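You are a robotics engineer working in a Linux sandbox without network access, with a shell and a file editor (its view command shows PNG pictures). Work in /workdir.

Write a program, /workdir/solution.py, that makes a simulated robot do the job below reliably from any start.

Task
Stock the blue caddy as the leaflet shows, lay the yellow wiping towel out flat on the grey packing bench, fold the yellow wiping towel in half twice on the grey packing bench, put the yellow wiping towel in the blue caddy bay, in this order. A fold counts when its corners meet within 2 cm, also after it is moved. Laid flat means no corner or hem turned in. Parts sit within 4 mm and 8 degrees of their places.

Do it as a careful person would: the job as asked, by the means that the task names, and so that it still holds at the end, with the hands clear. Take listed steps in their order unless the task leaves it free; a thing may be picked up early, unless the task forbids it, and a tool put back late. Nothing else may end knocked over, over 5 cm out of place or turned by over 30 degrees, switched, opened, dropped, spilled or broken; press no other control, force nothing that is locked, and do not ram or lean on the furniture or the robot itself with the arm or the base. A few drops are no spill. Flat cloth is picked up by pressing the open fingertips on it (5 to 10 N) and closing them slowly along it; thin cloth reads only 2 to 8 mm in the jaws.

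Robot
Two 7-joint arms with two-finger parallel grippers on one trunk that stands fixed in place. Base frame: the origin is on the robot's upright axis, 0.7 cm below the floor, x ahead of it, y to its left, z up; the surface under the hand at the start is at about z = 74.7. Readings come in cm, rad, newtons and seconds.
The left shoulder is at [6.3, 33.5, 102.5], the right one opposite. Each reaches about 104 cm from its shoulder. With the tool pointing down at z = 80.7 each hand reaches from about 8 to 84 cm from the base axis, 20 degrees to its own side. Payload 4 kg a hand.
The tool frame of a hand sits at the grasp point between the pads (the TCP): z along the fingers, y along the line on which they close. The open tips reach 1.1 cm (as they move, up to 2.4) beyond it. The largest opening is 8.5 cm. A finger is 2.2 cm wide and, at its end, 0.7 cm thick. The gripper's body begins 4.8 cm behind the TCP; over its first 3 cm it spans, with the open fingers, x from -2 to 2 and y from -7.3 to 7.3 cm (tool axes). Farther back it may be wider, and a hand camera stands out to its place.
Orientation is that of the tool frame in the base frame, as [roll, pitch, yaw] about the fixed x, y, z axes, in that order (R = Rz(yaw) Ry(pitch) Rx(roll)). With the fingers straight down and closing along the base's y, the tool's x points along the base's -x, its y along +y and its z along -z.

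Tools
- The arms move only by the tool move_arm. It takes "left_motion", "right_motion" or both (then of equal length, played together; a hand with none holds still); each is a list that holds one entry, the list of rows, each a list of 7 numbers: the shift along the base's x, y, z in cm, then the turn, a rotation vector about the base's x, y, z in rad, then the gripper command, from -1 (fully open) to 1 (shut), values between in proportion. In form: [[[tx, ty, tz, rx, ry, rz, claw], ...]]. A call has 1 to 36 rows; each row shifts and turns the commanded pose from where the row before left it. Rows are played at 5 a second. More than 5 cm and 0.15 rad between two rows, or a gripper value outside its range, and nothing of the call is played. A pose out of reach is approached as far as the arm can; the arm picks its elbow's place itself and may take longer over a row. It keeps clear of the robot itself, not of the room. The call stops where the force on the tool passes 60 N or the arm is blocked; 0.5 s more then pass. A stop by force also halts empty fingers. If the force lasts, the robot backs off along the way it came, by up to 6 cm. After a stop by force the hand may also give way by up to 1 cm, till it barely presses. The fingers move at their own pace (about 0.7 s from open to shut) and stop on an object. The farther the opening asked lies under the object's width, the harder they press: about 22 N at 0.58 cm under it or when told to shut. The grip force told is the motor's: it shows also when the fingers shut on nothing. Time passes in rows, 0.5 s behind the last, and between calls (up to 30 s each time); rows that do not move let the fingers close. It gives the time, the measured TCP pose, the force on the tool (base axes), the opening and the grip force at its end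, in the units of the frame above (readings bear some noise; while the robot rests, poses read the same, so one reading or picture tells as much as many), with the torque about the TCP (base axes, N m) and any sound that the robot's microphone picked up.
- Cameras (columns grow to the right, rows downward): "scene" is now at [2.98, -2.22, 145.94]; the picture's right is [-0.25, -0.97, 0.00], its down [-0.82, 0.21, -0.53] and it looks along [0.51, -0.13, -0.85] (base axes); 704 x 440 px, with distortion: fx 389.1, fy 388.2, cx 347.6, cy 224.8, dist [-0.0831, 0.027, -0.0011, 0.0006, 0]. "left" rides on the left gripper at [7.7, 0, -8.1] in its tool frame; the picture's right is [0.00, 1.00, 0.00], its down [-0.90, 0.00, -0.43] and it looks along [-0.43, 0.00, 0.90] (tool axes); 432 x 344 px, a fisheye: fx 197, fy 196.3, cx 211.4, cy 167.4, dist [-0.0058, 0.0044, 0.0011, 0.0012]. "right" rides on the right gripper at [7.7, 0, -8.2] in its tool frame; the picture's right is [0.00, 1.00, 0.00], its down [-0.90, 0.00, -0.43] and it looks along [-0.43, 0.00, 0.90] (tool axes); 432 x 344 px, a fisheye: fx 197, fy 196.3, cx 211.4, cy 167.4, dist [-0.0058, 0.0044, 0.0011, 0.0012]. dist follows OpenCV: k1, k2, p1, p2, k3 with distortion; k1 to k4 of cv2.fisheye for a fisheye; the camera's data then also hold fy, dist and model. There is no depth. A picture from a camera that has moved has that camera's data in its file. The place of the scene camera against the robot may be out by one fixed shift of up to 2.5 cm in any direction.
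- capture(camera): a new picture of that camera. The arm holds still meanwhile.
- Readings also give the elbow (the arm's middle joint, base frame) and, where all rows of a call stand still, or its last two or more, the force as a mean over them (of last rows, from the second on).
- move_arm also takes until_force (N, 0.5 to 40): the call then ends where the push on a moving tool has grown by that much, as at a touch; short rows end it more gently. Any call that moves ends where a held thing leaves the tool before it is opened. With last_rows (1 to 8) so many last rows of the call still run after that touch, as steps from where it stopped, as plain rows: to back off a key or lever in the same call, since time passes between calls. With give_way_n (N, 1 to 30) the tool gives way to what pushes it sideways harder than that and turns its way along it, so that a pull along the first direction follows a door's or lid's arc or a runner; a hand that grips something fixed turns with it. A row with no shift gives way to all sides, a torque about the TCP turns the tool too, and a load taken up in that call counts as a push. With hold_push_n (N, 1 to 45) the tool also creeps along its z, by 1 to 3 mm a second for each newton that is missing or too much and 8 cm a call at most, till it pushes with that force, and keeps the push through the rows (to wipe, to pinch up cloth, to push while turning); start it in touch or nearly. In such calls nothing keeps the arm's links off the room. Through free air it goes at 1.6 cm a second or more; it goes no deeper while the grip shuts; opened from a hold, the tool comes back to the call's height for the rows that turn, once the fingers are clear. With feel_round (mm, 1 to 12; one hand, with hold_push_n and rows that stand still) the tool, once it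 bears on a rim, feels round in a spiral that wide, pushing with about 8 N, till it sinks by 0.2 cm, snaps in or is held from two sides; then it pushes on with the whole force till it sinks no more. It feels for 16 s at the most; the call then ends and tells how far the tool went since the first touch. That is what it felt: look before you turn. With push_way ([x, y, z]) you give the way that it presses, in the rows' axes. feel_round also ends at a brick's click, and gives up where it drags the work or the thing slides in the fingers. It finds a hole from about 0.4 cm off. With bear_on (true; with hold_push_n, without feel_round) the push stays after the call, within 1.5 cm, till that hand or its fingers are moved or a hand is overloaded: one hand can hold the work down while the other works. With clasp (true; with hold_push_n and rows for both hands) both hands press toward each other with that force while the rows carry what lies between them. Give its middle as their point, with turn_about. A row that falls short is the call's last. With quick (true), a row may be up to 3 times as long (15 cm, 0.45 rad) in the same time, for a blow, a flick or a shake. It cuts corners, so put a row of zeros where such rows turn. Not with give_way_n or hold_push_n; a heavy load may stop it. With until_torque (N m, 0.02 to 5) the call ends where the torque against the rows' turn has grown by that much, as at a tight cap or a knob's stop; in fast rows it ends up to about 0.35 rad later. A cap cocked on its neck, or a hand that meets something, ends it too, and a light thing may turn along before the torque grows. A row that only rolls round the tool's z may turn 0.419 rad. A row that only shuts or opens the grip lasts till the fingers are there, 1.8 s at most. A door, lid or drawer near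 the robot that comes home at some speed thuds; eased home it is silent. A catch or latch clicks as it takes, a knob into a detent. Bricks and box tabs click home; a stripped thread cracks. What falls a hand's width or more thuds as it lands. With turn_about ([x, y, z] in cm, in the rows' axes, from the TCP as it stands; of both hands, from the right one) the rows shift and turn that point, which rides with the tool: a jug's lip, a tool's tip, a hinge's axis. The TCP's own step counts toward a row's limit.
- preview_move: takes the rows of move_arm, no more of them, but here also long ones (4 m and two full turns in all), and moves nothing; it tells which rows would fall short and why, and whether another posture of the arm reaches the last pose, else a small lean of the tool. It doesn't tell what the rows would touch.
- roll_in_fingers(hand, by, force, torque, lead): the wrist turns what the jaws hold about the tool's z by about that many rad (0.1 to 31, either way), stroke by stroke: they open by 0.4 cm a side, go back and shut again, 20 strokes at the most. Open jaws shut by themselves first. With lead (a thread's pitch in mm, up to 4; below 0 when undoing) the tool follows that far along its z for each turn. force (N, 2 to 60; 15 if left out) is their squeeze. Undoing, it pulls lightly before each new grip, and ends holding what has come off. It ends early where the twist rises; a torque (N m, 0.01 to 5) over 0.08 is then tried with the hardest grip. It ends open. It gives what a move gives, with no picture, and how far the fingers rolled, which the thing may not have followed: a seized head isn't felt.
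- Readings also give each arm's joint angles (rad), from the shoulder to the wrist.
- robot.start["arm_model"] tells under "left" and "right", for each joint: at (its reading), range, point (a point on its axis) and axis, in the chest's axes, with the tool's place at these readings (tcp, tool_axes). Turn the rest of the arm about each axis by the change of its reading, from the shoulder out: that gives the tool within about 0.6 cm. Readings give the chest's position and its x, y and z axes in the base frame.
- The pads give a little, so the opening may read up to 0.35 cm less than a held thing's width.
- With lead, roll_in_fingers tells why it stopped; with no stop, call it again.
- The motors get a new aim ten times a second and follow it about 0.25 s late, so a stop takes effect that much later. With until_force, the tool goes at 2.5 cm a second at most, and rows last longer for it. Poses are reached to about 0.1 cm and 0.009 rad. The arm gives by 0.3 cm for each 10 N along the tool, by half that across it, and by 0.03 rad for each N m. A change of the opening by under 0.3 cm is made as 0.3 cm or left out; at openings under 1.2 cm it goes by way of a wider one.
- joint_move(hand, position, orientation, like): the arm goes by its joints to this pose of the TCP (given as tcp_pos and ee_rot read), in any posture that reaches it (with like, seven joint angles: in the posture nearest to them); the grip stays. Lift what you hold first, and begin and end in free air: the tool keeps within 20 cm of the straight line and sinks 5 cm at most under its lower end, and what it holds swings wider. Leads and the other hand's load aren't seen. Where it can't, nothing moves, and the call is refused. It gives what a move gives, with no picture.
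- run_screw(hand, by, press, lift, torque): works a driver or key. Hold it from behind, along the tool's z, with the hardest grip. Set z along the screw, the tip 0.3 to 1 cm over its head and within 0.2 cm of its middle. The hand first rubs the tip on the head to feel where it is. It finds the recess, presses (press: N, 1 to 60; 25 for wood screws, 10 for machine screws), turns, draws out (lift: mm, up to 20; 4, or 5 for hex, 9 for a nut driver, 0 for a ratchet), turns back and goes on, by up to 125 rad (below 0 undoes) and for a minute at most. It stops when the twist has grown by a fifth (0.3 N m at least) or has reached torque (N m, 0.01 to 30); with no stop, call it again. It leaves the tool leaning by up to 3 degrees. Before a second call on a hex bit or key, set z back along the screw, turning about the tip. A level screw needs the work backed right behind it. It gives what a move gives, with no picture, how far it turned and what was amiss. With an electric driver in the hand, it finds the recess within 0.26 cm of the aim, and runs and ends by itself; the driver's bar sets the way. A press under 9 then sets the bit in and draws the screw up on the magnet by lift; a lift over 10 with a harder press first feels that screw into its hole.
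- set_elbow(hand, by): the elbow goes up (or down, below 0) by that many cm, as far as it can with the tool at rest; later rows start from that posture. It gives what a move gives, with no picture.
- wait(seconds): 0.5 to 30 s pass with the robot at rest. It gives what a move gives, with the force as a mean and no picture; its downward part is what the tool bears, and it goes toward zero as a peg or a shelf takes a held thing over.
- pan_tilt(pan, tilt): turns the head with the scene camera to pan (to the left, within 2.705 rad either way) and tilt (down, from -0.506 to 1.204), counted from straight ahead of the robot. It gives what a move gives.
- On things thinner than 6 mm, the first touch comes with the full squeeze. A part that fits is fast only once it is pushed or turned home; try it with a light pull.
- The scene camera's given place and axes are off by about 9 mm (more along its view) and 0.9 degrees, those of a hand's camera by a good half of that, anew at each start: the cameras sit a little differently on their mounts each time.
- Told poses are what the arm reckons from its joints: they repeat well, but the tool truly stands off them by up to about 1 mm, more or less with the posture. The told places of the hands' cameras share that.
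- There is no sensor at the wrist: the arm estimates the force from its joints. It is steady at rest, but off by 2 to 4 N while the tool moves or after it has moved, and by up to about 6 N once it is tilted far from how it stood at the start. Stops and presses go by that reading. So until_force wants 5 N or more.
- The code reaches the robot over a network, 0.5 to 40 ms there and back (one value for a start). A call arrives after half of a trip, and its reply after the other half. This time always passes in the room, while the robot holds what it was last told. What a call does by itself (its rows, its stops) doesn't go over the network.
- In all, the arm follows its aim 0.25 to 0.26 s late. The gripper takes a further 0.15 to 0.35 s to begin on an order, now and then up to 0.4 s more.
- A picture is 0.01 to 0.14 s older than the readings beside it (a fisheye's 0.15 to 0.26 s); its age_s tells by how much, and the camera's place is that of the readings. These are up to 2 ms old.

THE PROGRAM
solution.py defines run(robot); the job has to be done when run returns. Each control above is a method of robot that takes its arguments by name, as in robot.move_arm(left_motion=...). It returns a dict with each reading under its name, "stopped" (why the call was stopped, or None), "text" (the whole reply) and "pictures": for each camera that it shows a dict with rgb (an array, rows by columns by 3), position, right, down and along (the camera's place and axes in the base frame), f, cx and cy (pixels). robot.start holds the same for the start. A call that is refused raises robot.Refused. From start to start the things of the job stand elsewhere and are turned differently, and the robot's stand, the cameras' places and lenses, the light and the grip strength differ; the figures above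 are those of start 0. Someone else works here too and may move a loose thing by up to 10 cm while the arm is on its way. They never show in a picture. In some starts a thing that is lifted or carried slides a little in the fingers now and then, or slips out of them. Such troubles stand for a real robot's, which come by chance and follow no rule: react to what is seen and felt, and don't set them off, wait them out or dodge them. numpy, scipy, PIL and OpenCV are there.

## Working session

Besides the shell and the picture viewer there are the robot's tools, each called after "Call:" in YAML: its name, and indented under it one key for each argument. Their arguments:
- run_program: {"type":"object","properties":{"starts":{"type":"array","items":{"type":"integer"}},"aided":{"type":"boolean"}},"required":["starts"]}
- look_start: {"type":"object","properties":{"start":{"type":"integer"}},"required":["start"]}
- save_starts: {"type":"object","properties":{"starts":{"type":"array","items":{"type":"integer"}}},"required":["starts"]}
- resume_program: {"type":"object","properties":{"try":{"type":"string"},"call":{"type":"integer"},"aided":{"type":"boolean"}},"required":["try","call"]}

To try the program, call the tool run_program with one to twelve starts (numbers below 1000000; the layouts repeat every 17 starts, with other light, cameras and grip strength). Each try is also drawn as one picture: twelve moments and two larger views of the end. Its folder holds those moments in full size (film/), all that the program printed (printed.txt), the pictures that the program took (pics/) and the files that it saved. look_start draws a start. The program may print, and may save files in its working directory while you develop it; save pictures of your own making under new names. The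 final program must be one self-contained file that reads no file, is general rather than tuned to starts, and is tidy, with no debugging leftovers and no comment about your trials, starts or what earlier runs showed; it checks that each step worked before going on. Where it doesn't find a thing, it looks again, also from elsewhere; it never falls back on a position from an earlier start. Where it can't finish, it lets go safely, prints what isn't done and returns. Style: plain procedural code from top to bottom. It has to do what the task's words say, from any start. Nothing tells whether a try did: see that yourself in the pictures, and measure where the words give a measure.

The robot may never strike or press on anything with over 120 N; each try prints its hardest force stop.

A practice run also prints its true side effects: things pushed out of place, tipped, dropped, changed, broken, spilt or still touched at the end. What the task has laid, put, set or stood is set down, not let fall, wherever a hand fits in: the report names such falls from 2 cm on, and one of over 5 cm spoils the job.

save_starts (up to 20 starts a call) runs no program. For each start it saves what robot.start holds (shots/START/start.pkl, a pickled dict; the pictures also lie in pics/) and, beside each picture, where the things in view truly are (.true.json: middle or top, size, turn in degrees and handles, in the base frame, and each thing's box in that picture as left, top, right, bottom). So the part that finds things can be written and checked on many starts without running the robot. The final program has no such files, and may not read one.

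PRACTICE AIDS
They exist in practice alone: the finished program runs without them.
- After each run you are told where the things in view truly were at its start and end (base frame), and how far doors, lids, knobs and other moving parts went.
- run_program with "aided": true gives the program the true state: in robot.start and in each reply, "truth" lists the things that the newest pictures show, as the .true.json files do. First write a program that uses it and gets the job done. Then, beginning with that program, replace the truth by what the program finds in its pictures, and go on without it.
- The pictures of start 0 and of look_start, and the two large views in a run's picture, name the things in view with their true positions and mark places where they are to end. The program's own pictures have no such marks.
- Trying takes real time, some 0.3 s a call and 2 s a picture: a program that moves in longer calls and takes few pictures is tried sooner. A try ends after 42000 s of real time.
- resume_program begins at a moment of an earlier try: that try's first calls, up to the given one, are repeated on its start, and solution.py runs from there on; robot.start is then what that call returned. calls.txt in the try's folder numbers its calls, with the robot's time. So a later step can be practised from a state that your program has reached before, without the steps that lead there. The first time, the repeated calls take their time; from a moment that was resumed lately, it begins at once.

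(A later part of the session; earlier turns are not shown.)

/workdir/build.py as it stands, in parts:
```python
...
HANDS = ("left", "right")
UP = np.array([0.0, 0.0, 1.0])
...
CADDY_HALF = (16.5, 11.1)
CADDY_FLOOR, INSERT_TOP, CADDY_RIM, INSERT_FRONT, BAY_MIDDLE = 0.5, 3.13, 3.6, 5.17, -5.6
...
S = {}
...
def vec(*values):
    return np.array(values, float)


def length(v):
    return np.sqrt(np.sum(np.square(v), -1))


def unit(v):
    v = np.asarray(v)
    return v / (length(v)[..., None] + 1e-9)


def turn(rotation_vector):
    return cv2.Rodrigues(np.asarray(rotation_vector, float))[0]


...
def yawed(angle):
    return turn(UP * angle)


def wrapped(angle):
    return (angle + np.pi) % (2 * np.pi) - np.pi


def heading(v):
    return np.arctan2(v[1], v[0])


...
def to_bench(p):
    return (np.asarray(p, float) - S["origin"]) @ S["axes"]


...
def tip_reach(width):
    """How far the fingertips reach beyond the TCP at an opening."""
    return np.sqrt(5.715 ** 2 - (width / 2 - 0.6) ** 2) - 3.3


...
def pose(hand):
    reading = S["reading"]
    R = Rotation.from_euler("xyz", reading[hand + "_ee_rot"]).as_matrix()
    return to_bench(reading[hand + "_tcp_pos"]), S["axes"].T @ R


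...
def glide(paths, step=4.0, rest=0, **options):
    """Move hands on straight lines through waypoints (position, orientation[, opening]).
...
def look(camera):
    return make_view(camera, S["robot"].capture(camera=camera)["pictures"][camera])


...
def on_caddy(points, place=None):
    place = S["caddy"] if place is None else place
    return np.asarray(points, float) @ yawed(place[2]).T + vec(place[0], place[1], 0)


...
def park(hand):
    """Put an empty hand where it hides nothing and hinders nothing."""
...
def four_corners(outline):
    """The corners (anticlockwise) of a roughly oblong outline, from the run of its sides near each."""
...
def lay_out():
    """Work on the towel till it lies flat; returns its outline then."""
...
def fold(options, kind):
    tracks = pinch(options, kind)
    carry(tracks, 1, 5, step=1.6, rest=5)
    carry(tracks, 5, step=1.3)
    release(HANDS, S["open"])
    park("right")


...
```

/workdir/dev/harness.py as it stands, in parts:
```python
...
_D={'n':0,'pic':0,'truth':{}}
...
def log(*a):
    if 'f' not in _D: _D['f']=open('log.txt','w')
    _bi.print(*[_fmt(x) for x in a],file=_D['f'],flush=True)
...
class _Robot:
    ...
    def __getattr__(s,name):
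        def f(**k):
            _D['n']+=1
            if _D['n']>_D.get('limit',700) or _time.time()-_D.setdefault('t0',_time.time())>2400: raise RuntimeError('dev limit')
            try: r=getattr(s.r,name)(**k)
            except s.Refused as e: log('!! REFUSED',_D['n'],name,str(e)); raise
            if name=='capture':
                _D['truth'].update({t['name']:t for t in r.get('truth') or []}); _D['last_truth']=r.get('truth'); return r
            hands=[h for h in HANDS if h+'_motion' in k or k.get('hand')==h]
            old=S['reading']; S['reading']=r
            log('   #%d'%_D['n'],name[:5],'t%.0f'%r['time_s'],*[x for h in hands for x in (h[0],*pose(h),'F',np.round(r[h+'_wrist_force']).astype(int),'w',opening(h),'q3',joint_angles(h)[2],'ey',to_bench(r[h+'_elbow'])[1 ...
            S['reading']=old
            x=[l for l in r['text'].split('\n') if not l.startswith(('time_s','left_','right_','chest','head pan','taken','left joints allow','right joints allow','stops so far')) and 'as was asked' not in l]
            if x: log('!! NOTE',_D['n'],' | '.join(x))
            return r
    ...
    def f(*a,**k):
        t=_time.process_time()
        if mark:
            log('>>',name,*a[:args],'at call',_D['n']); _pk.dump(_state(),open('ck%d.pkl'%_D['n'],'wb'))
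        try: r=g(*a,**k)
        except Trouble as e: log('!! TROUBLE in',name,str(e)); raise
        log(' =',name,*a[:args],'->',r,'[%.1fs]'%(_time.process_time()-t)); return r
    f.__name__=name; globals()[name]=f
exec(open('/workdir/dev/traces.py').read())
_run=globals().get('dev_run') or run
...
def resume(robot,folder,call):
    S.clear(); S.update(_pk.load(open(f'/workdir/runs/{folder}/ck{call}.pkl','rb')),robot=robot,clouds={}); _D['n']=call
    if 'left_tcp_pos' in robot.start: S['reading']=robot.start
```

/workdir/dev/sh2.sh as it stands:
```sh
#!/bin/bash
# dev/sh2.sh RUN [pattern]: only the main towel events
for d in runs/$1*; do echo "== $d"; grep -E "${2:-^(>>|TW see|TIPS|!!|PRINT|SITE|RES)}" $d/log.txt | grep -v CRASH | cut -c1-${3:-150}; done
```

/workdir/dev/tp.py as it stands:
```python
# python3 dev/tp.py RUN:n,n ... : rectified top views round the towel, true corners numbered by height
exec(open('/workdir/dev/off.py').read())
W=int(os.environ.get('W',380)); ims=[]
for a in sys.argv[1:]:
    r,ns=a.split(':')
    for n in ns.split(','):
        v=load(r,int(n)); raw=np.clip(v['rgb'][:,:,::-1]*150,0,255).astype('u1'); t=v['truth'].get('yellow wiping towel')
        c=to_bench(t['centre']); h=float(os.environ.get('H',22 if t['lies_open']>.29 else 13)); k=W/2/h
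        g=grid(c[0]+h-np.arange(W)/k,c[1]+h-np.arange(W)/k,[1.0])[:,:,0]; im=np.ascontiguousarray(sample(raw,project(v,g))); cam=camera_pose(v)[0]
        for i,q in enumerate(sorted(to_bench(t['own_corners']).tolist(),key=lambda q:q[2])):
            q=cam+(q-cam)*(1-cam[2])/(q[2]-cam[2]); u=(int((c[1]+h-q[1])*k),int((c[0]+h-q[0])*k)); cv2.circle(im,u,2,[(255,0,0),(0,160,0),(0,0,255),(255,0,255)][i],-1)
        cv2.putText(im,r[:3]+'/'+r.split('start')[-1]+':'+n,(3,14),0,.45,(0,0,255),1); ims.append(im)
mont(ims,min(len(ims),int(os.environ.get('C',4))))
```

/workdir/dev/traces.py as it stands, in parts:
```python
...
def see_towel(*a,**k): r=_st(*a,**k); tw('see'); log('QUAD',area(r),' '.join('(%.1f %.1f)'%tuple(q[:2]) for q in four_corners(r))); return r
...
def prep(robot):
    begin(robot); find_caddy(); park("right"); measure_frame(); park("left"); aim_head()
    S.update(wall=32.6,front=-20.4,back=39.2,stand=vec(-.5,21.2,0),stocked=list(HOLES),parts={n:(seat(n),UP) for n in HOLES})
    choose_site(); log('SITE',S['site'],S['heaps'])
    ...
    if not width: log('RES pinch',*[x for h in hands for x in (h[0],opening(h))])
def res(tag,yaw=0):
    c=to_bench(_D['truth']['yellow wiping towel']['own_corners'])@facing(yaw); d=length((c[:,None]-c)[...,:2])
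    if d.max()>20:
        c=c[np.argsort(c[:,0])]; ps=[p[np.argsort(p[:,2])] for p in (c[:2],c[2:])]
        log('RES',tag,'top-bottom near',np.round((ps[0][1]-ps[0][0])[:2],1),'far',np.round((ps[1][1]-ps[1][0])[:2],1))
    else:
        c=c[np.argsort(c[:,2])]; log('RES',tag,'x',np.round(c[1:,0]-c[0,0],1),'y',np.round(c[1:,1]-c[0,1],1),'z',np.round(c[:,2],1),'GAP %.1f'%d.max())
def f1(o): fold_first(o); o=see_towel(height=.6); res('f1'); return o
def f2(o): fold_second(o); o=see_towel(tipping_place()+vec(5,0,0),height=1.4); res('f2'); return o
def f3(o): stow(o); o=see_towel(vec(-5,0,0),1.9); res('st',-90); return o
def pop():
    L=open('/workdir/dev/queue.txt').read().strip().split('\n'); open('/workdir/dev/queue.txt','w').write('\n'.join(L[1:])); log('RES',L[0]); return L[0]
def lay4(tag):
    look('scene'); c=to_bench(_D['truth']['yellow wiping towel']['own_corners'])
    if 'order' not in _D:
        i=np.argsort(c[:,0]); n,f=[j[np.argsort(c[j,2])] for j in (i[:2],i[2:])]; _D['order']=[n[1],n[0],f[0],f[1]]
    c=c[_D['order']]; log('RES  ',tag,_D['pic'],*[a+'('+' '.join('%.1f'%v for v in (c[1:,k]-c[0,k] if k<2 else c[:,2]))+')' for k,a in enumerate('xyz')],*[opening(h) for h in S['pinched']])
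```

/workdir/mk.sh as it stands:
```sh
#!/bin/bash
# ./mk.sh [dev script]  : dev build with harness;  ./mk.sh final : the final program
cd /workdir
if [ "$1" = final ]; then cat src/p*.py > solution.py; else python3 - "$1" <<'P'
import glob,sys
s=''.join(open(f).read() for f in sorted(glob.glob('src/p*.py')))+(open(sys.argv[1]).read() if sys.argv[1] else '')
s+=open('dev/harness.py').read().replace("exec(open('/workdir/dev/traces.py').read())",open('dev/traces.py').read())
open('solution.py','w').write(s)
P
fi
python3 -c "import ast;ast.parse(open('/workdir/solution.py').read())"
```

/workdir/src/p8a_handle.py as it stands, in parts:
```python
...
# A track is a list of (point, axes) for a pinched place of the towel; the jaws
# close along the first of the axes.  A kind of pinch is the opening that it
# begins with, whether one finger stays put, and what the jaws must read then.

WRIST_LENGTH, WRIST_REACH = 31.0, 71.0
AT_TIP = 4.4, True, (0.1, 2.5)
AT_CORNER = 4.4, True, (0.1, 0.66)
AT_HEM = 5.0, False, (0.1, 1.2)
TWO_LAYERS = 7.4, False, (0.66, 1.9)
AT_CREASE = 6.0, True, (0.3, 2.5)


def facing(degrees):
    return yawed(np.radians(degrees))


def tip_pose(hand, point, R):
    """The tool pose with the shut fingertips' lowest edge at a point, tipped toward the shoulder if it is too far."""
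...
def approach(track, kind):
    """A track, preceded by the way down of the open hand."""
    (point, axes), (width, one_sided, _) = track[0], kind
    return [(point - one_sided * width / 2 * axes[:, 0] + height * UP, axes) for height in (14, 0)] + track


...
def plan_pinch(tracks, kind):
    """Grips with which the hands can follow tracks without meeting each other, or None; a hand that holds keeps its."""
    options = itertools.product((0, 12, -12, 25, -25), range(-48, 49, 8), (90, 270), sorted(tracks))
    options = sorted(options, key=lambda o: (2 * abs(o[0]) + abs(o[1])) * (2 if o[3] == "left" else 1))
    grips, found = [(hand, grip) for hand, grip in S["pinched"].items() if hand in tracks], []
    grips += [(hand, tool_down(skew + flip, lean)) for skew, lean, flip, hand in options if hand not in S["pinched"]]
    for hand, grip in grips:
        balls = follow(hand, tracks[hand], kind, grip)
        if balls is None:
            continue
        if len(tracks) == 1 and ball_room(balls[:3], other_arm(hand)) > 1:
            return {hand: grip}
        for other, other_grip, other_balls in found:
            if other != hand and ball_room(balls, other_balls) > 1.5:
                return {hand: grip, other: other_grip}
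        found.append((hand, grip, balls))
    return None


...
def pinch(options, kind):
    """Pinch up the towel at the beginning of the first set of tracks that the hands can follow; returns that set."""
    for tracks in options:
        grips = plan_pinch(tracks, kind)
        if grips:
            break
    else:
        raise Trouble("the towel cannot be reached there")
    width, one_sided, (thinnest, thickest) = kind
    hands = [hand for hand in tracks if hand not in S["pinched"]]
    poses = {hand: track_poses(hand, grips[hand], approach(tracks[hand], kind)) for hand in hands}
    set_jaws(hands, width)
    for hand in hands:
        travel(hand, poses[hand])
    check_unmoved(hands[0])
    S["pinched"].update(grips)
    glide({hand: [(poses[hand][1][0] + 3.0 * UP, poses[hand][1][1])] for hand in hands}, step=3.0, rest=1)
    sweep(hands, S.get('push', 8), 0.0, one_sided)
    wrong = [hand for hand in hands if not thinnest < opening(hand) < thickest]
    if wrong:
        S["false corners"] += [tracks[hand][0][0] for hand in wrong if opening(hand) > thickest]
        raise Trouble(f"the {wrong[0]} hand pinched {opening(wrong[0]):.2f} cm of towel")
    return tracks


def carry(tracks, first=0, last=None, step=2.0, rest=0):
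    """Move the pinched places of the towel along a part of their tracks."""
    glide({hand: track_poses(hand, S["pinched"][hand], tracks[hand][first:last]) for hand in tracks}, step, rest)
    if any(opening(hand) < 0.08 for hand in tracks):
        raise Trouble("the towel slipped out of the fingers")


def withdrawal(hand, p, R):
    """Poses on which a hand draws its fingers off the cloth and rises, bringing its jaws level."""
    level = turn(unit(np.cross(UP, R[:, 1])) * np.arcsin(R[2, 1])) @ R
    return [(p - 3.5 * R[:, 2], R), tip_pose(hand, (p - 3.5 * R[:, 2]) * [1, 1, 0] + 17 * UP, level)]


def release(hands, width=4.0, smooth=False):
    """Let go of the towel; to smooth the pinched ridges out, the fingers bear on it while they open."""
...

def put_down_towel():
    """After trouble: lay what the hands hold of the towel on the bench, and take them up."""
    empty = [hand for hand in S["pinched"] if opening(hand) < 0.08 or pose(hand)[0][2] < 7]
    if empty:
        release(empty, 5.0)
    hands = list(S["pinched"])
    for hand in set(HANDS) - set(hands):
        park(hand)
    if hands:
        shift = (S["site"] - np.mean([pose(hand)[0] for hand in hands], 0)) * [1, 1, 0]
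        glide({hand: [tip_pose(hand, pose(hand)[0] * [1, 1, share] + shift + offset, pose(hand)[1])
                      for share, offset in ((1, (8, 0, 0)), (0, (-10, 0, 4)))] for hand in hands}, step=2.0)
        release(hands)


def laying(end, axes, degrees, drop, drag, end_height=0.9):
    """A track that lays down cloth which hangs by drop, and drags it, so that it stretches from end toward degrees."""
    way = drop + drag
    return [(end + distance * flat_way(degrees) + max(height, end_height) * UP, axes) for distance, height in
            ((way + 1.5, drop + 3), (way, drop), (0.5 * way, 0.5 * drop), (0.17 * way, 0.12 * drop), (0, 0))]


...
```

```bash
cd /workdir && cp src/p8c_fold.py dev/p8c_midfold.py && python3 - <<'P'
import re
s=open('src/p8a_handle.py').read()
s=s.replace('''# close along the first of the axes.  A kind of pinch is the opening that it
# begins with, whether one finger stays put, and what the jaws must read then.
''','''# close along the first of the axes.  A kind of pinch is the opening that it
# begins with, whether one finger stays put, what the jaws must read then, and
# by how many degrees they may be askew.
''')
s=s.replace('''AT_TIP = 4.4, True, (0.1, 2.5)
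AT_CORNER = 4.4, True, (0.1, 0.66)
AT_HEM = 5.0, False, (0.1, 1.2)
TWO_LAYERS = 7.4, False, (0.66, 1.9)
AT_CREASE = 6.0, True, (0.3, 2.5)
''','''ASKEW = 0, 12, -12, 25, -25
AT_TIP = 4.4, True, (0.1, 2.5), ASKEW
AT_CORNER = 4.4, True, (0.1, 0.66), ASKEW
AT_HEM = 5.0, False, (0.1, 1.2), ASKEW
AT_MIDDLE = 5.0, False, (0.1, 1.2), (0,)
AT_END = 5.8, True, (0.3, 2.0), (0,)
AT_CREASE = 6.0, True, (0.3, 2.5), (0,)
''')
s=s.replace("(point, axes), (width, one_sided, _) = track[0], kind","(point, axes), (width, one_sided) = track[0], kind[:2]")
s=s.replace("itertools.product((0, 12, -12, 25, -25), range","itertools.product(kind[3], range")
s=s.replace("width, one_sided, (thinnest, thickest) = kind\n","width, one_sided, (thinnest, thickest), _ = kind\n")
s=s.replace("S.get('push', 8)","8")
s=s.replace('''def put_down_towel():''','''def wipe(tracks, stroke):
    """Let go at the end of tracks and stroke the pinched edge flat; the rear finger goes by (ahead, height, opening)."""
    paths = {hand: [] for hand in tracks}
    for hand, track in tracks.items():
        (end, axes), grip = track[-1], S["pinched"].pop(hand)
        for ahead, height, width in stroke:
            p, R = tip_pose(hand, (end + ahead * axes[:, 0]) * [1, 1, 0] + height * UP, axes @ grip)
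            paths[hand].append((p + width / 2 * R @ grip[0] + (tip_reach(0) - tip_reach(width)) * R[:, 2], R, width))
    glide(paths, step=1.0, rest=1)
    glide({hand: withdrawal(hand, *pose(hand)) for hand in tracks})


def put_down_towel():''')
open('src/p8a_handle.py','w').write(s)
P
cat > src/p8c_fold.py <<'P'
# -------------------------------------------------------- folding the towel

def crease_tracks(ends, end, end_yaw, side):
    """Tracks that lift the towel by the left and right end of a crease and lay it down doubled.

    It then trails along (side 1) or against (side -1) end_yaw.  Pinching a little askew
    sets the upper half forward by half of what it gains as the inner one in the next fold.
    """
    start, yaw = np.mean(ends, 0), np.degrees(heading(ends[0] - ends[1])) - 90
    yaw, drop, tracks = end_yaw + (yaw - end_yaw + 180) % 360 - 180, 14.0, {}
    for hand, sign in zip(HANDS, (1, -1)):
        offset = vec(0, sign * (length(ends[0] - ends[1]) / 2 - 1.6), 0)
        lay = laying(end + facing(end_yaw) @ offset, facing(end_yaw), end_yaw + 90 - 90 * side, drop, 5, 1.4)
        tracks[hand] = [(start + facing(turned) @ offset + height * UP, facing(turned + askew)) for turned, askew, height
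                        in ((yaw, S["skew"], 0), (yaw, 0, drop + 5), ((yaw + end_yaw) / 2, 0, drop + 6))]
        tracks[hand] += [(lay[0][0] + 2 * UP, lay[0][1])] + lay
    return tracks


def fold_first(outline):
    """Fold the flat towel so that it lies lengthwise before the robot, open to the left."""
    corners, options = four_corners(outline), []
    middles = (corners + np.roll(corners, 1, 0)) / 2
    for k, side in itertools.product(range(4), (1, -1)):
        ends = middles[[k, k - 2]]
        ahead = np.cross(unit(ends[0] - ends[1]), UP)
        if abs(wrapped(side * np.pi / 2 - heading(ahead))) < 2.4 and ahead[0] > -0.7:
            options.append((abs(heading(ahead) + 0.2) - 0.1 * side,
                            crease_tracks(ends + S["b1"] * side * ahead, S["site"] - [0, 7, 0], 90 * side, side)))
    tracks = pinch([tracks for _, tracks in sorted(options, key=lambda option: option[0])], AT_MIDDLE)
    carry(tracks, 1, 5, step=1.6, rest=5)
    carry(tracks, 5, step=1.3)
    release(HANDS)


def fold_second(outline):
    """Lay the near end of the doubled towel on its far end."""
    corners = four_corners(outline)
    near_left, near_right, far_right, far_left = np.roll(corners, -np.argmin((corners + np.roll(corners, -1, 0))[:, 0]), 0)
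    axes, tracks = yawed(heading(far_left + far_right - near_left - near_right)), {}
    for hand, near, far, inset in (("left", near_left, far_left, -2.3), ("right", near_right, far_right, 2.3)):
        start, end = near + axes @ vec(S["f"], inset, 0), far + axes @ vec(S["over"] - S["f"], inset + S["side"], 0)
        tracks[hand] = [(start + share * (end - start) + height * UP, axes)
                        for share, height in ((0, 0), (0.12, 5), (0.45, 9.5), (0.75, 7), (1, 2.5), (1.4, 2.5))]
    carry(pinch([tracks], AT_END), 1, -1, step=1.3)
    wipe({hand: track[:-1] for hand, track in tracks.items()},
         ((0, 2.5, 2), (-1, 2.6, 4), (-3.5, 3, S["ww"]), (1, S["wz"] + 0.2, S["ww"]), (4, S["wz"], S["ww"]), (8, S["wz"], S["ww"])))


def stow(outline):
    """Draw the folded towel by its last crease over the caddy's rim; hung up, its layers would shift.

    It follows the hand like a trailer, turning about a place near its other end.
    """
    corners = four_corners(outline)
    k = np.argmin((corners + np.roll(corners, 1, 0))[:, 0])
    axes, trailer = yawed(heading(corners[k] - corners[k - 1]) + np.pi / 2), 12.0
    point = (corners[k] + corners[k - 1]) / 2 + S["deep"] * axes[:, 0]
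    pivot, lined_up = point + trailer * axes[:, 0], on_caddy([BAY_MIDDLE, -CADDY_HALF[1] - 21, 0])
    first, last = heading(axes[:, 0]), S["caddy"][2] - np.pi / 2
    towing = heading(pivot - lined_up + 3 * axes[:, 0])
    track = [(point, axes)]
    for about, yaws in ((pivot, (first, towing)), (lined_up, np.linspace(towing, last, 5))):
        track += [(about - trailer * yawed(yaw)[:, 0] + 2.2 * UP, yawed(yaw)) for yaw in yaws]
    track += [(on_caddy([BAY_MIDDLE, y, z]), yawed(last) @ turn([0, S["stip"] * tip, 0]))
              for y, z, tip in ((-16, 6.5, 0.6), (-11, 7, 0.7), (-5, 6.5, 0.8), (1, 4.5, 1), (9.5 - S["deep"], 2.6, 1))]
    track += [(on_caddy([BAY_MIDDLE, 8.8 - S["deep"], 2.6]), yawed(last))]
    carry(pinch([{"left": track}], AT_CREASE), 1, step=1.4)
    release(["left"], 3.4)


P
python3 - <<'P'
s=open('/workdir/dev/traces.py').read()
a=s.index("def res(tag"); b=s.index("def pop()")
s=s[:a]+'''def res(tag,yaw=0):
    c=to_bench(_D['truth']['yellow wiping towel']['own_corners'])
    if tag=='f1':
        i=np.argsort(c[:,0]); n,f=i[:2],i[2:]
        hems=[(a,b) for a in f for b in n if (a-b)%2]
        if len(hems)!=2: log('RES f1 ??',c); _D['order']=[0,1,2,3]; return
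        lo,up=sorted(hems,key=lambda h:c[h[0],2]+c[h[1],2]); _D['order']=[lo[0],up[0],up[1],lo[1]]; c=c[_D['order']]
        log('RES f1 far (%.1f %.1f) near (%.1f %.1f)'%(*(c[1]-c[0])[:2],*(c[2]-c[3])[:2]))
    else:
        c=c[_D['order']]@facing(yaw); log('RES',tag,*[a+'('+' '.join('%.1f'%v for v in (c[1:,k]-c[0,k] if k<2 else c[:,2]))+')' for k,a in enumerate('xyz')],'GAP %.1f'%length((c[:,None]-c)[...,:2]).max())
def f1(o): fold_first(o); park('right'); o=see_towel(height=.6); res('f1'); return o
def f2(o): fold_second(o); park('right'); o=see_towel(S['site']+vec(8,0,0),height=1.4); res('f2'); return o
def f3(o): stow(o); o=see_towel(vec(-5,0,0),1.9); res('st',-90); return o
DEF=dict(b1=.6,skew=5,f=6,over=.8,side=0,ww=6,wz=2.4,deep=3.8,stip=.5)
'''+s[b:]
open('/workdir/dev/traces.py','w').write(s)
P
cat > dev/d6.py <<'P'
def dev_run(robot):
    _D['film']=False; ck,q=eval(pop()); resume(robot,*ck); S.update(DEF); S.update(q); S.setdefault('false corners',[])
    look('scene'); res('f1'); f3(f2(S['towel']))
P
sed -i "s/>2400: raise/>_D.get('real',3600): raise/" dev/harness.py
echo "('041_start15',155),dict()" > dev/queue.txt; ./mk.sh dev/d6.py
```

```text
(no output)
```

Call:
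resume_program:
  try: "041_start15"
  call: 155
  aided: true

```text
start 15: the program ran to its end; ended at 481 s after 41 calls; force stops 0; side effects: none; picture: runs/046_start15/film.png
truly, at the start (base frame, cm): soda wash bottle middle [89.5, 31.2, 80.1], turned -5.0 degrees; top-up water bottle middle [71.9, 26.2, 81.6], turned -98.0 degrees; terminal grease tub middle [65.0, 34.8, 77.5], turned -98.0 degrees; bulb hydrometer middle [64.0, 27.2, 82.0], turned -98.0 degrees; spare fuse tube middle [46.5, 42.1, 77.7], turned 99.0 degrees; plus post adapter middle [84.5, 33.8, 76.7], turned 145.0 degrees; minus post adapter middle [42.5, 34.7, 76.7], turned 12.0 degrees; terminal brush middle [42.0, 27.8, 78.6], turned -98.0 degrees; yellow wiping towel middle [55.2, -15.7, 76.2], its own corners [[53.0, -19.2, 74.6], [45.3, -13.1, 74.6], [52.9, -6.7, 76.6], [62.5, -28.6, 74.6]], 30% lying open; grey packing bench top [72.5, -29.3, 74.3], turned -98.0 degrees; blue caddy bay top [52.7, 10.9, 74.8], turned -98.0 degrees; supplies stand middle [60.5, 31.5, 75.3], turned -98.0 degrees; blue call-out caddy middle [58.2, 10.2, 76.1], turned -98.0 degrees; blue work t-shirt middle [51.5, -47.9, 78.4], its own corners (two of the hem, then the upper outer ends) [[57.6, -35.1, 74.5], [53.2, -48.2, 74.4], [45.0, -38.4, 74.6], [60.2, -42.1, 74.4]], the middle of its top edge [48.8, -61.6, 75.2], 13% lying open
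truly, at the end (base frame, cm): soda wash bottle middle [89.5, 31.2, 80.1], turned -5.0 degrees; top-up water bottle middle [71.9, 26.2, 81.6], turned -98.0 degrees; terminal grease tub middle [65.0, 34.8, 77.5], turned -98.0 degrees; bulb hydrometer middle [64.0, 27.2, 82.0], turned -98.0 degrees; spare fuse tube middle [46.5, 42.1, 77.7], turned 99.0 degrees; plus post adapter middle [84.5, 33.8, 76.7], turned 145.0 degrees; minus post adapter middle [42.5, 34.7, 76.7], turned 12.0 degrees; terminal brush middle [42.0, 27.8, 78.6], turned -98.0 degrees; yellow wiping towel middle [52.5, 9.9, 76.1], its own corners [[59.6, 0.9, 76.8], [58.8, 3.5, 77.0], [59.1, 1.1, 75.1], [60.4, 1.1, 76.0]], 26% lying open; grey packing bench top [72.5, -29.3, 74.3], turned -98.0 degrees; blue caddy bay top [52.7, 10.9, 74.8], turned -98.0 degrees; blue work t-shirt middle [51.4, -47.8, 78.4], its own corners (two of the hem, then the upper outer ends) [[56.8, -33.7, 74.5], [53.2, -48.2, 74.5], [45.0, -38.3, 74.6], [60.2, -42.1, 74.4]], the middle of its top edge [48.8, -61.6, 75.2], 13% lying open; supplies stand middle [60.5, 31.5, 75.3], turned -98.0 degrees; blue call-out caddy middle [58.1, 10.2, 76.1], turned -98.0 degrees
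```

```bash
cd /workdir; dev/sh2.sh 046 '^(!!|PRINT|RES|TW see)'
```

```text
== runs/046_start15
RES ('041_start15',155),dict()
RES f1 far (-0.3 1.4) near (-0.5 1.1)
RES pinch l 0.85 r 1.41
TW see 4 (16.4 -21.5 2.1) (14.7 -22.8 2.8) (16.0 -22.1 0.4) (15.5 -20.9 1.2) open 0.27 top 4.3 GAP 2.2
RES f2 x(-0.5 0.4 -1.3) y(1.3 0.7 -0.7) z(0.4 1.2 2.1 2.8) GAP 2.2
RES pinch l 1.04
TW see 7 (2.6 -9.0 2.6) (1.5 -6.5 2.8) (2.0 -8.9 0.9) (3.3 -8.7 1.8) open 0.26 top 4.7 GAP 2.9
RES st x(-0.2 0.1 -2.3) y(1.3 0.5 -0.6) z(0.9 1.8 2.6 2.8) GAP 2.9
```

```bash
cd /workdir && rm -f v/a.png; W=330 python3 dev/tp.py 046:3,4,6,7
```

```text
(no output)
```

View /workdir/v/a.png

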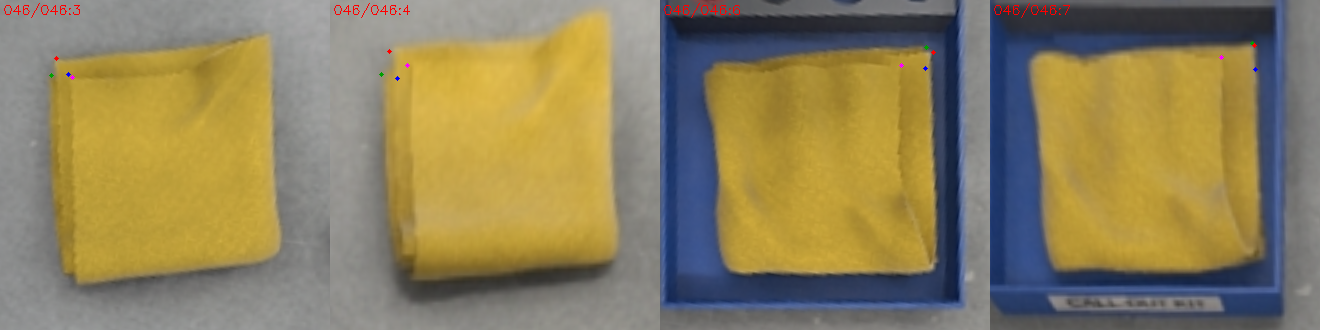

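```bash
cd /workdir && python3 - <<'P'
s=open('/workdir/dev/traces.py').read()
s=s.replace('''def pop():
    L=open('/workdir/dev/queue.txt').read().strip().split('\\n'); open('/workdir/dev/queue.txt','w').write('\\n'.join(L[1:])); log('RES',L[0]); return L[0]''','''def pop():
    import fcntl
    with open('/workdir/dev/queue.txt','r+') as f:
        fcntl.flock(f,fcntl.LOCK_EX); L=f.read().strip().split('\\n'); f.seek(0); f.truncate(); f.write('\\n'.join(L[1:]))
    log('RES',L[0]); return L[0]''')
open('/workdir/dev/traces.py','w').write(s)
import itertools
q=[]
for i in range(12):
    q.append('dict(skew=%s,wz=%s,stip=%s,deep=%s)'%((3,6,9)[i%3],(2.4,2.1)[i%2],(0,.7)[i//2%2],(3.2,3.8,4.4)[i//4]))
open('/workdir/dev/queue.txt','w').write('\n'.join(q))
P
grep -n "fcntl" dev/traces.py | head -2; cat > dev/d3.py <<'P'
def dev_run(robot):
    _D['limit']=420; _D['film']=False; _D['real']=3000; q=eval(pop())
    prep(robot); S.update(DEF); S.update(over=1.3,side=.4); S.update(q)
    f3(f2(f1(lay_out())))
P
./mk.sh dev/d3.py
```

```text
67:    import fcntl
69:        fcntl.flock(f,fcntl.LOCK_EX); L=f.read().strip().split('\n'); f.seek(0); f.truncate(); f.write('\n'.join(L[1:]))
```

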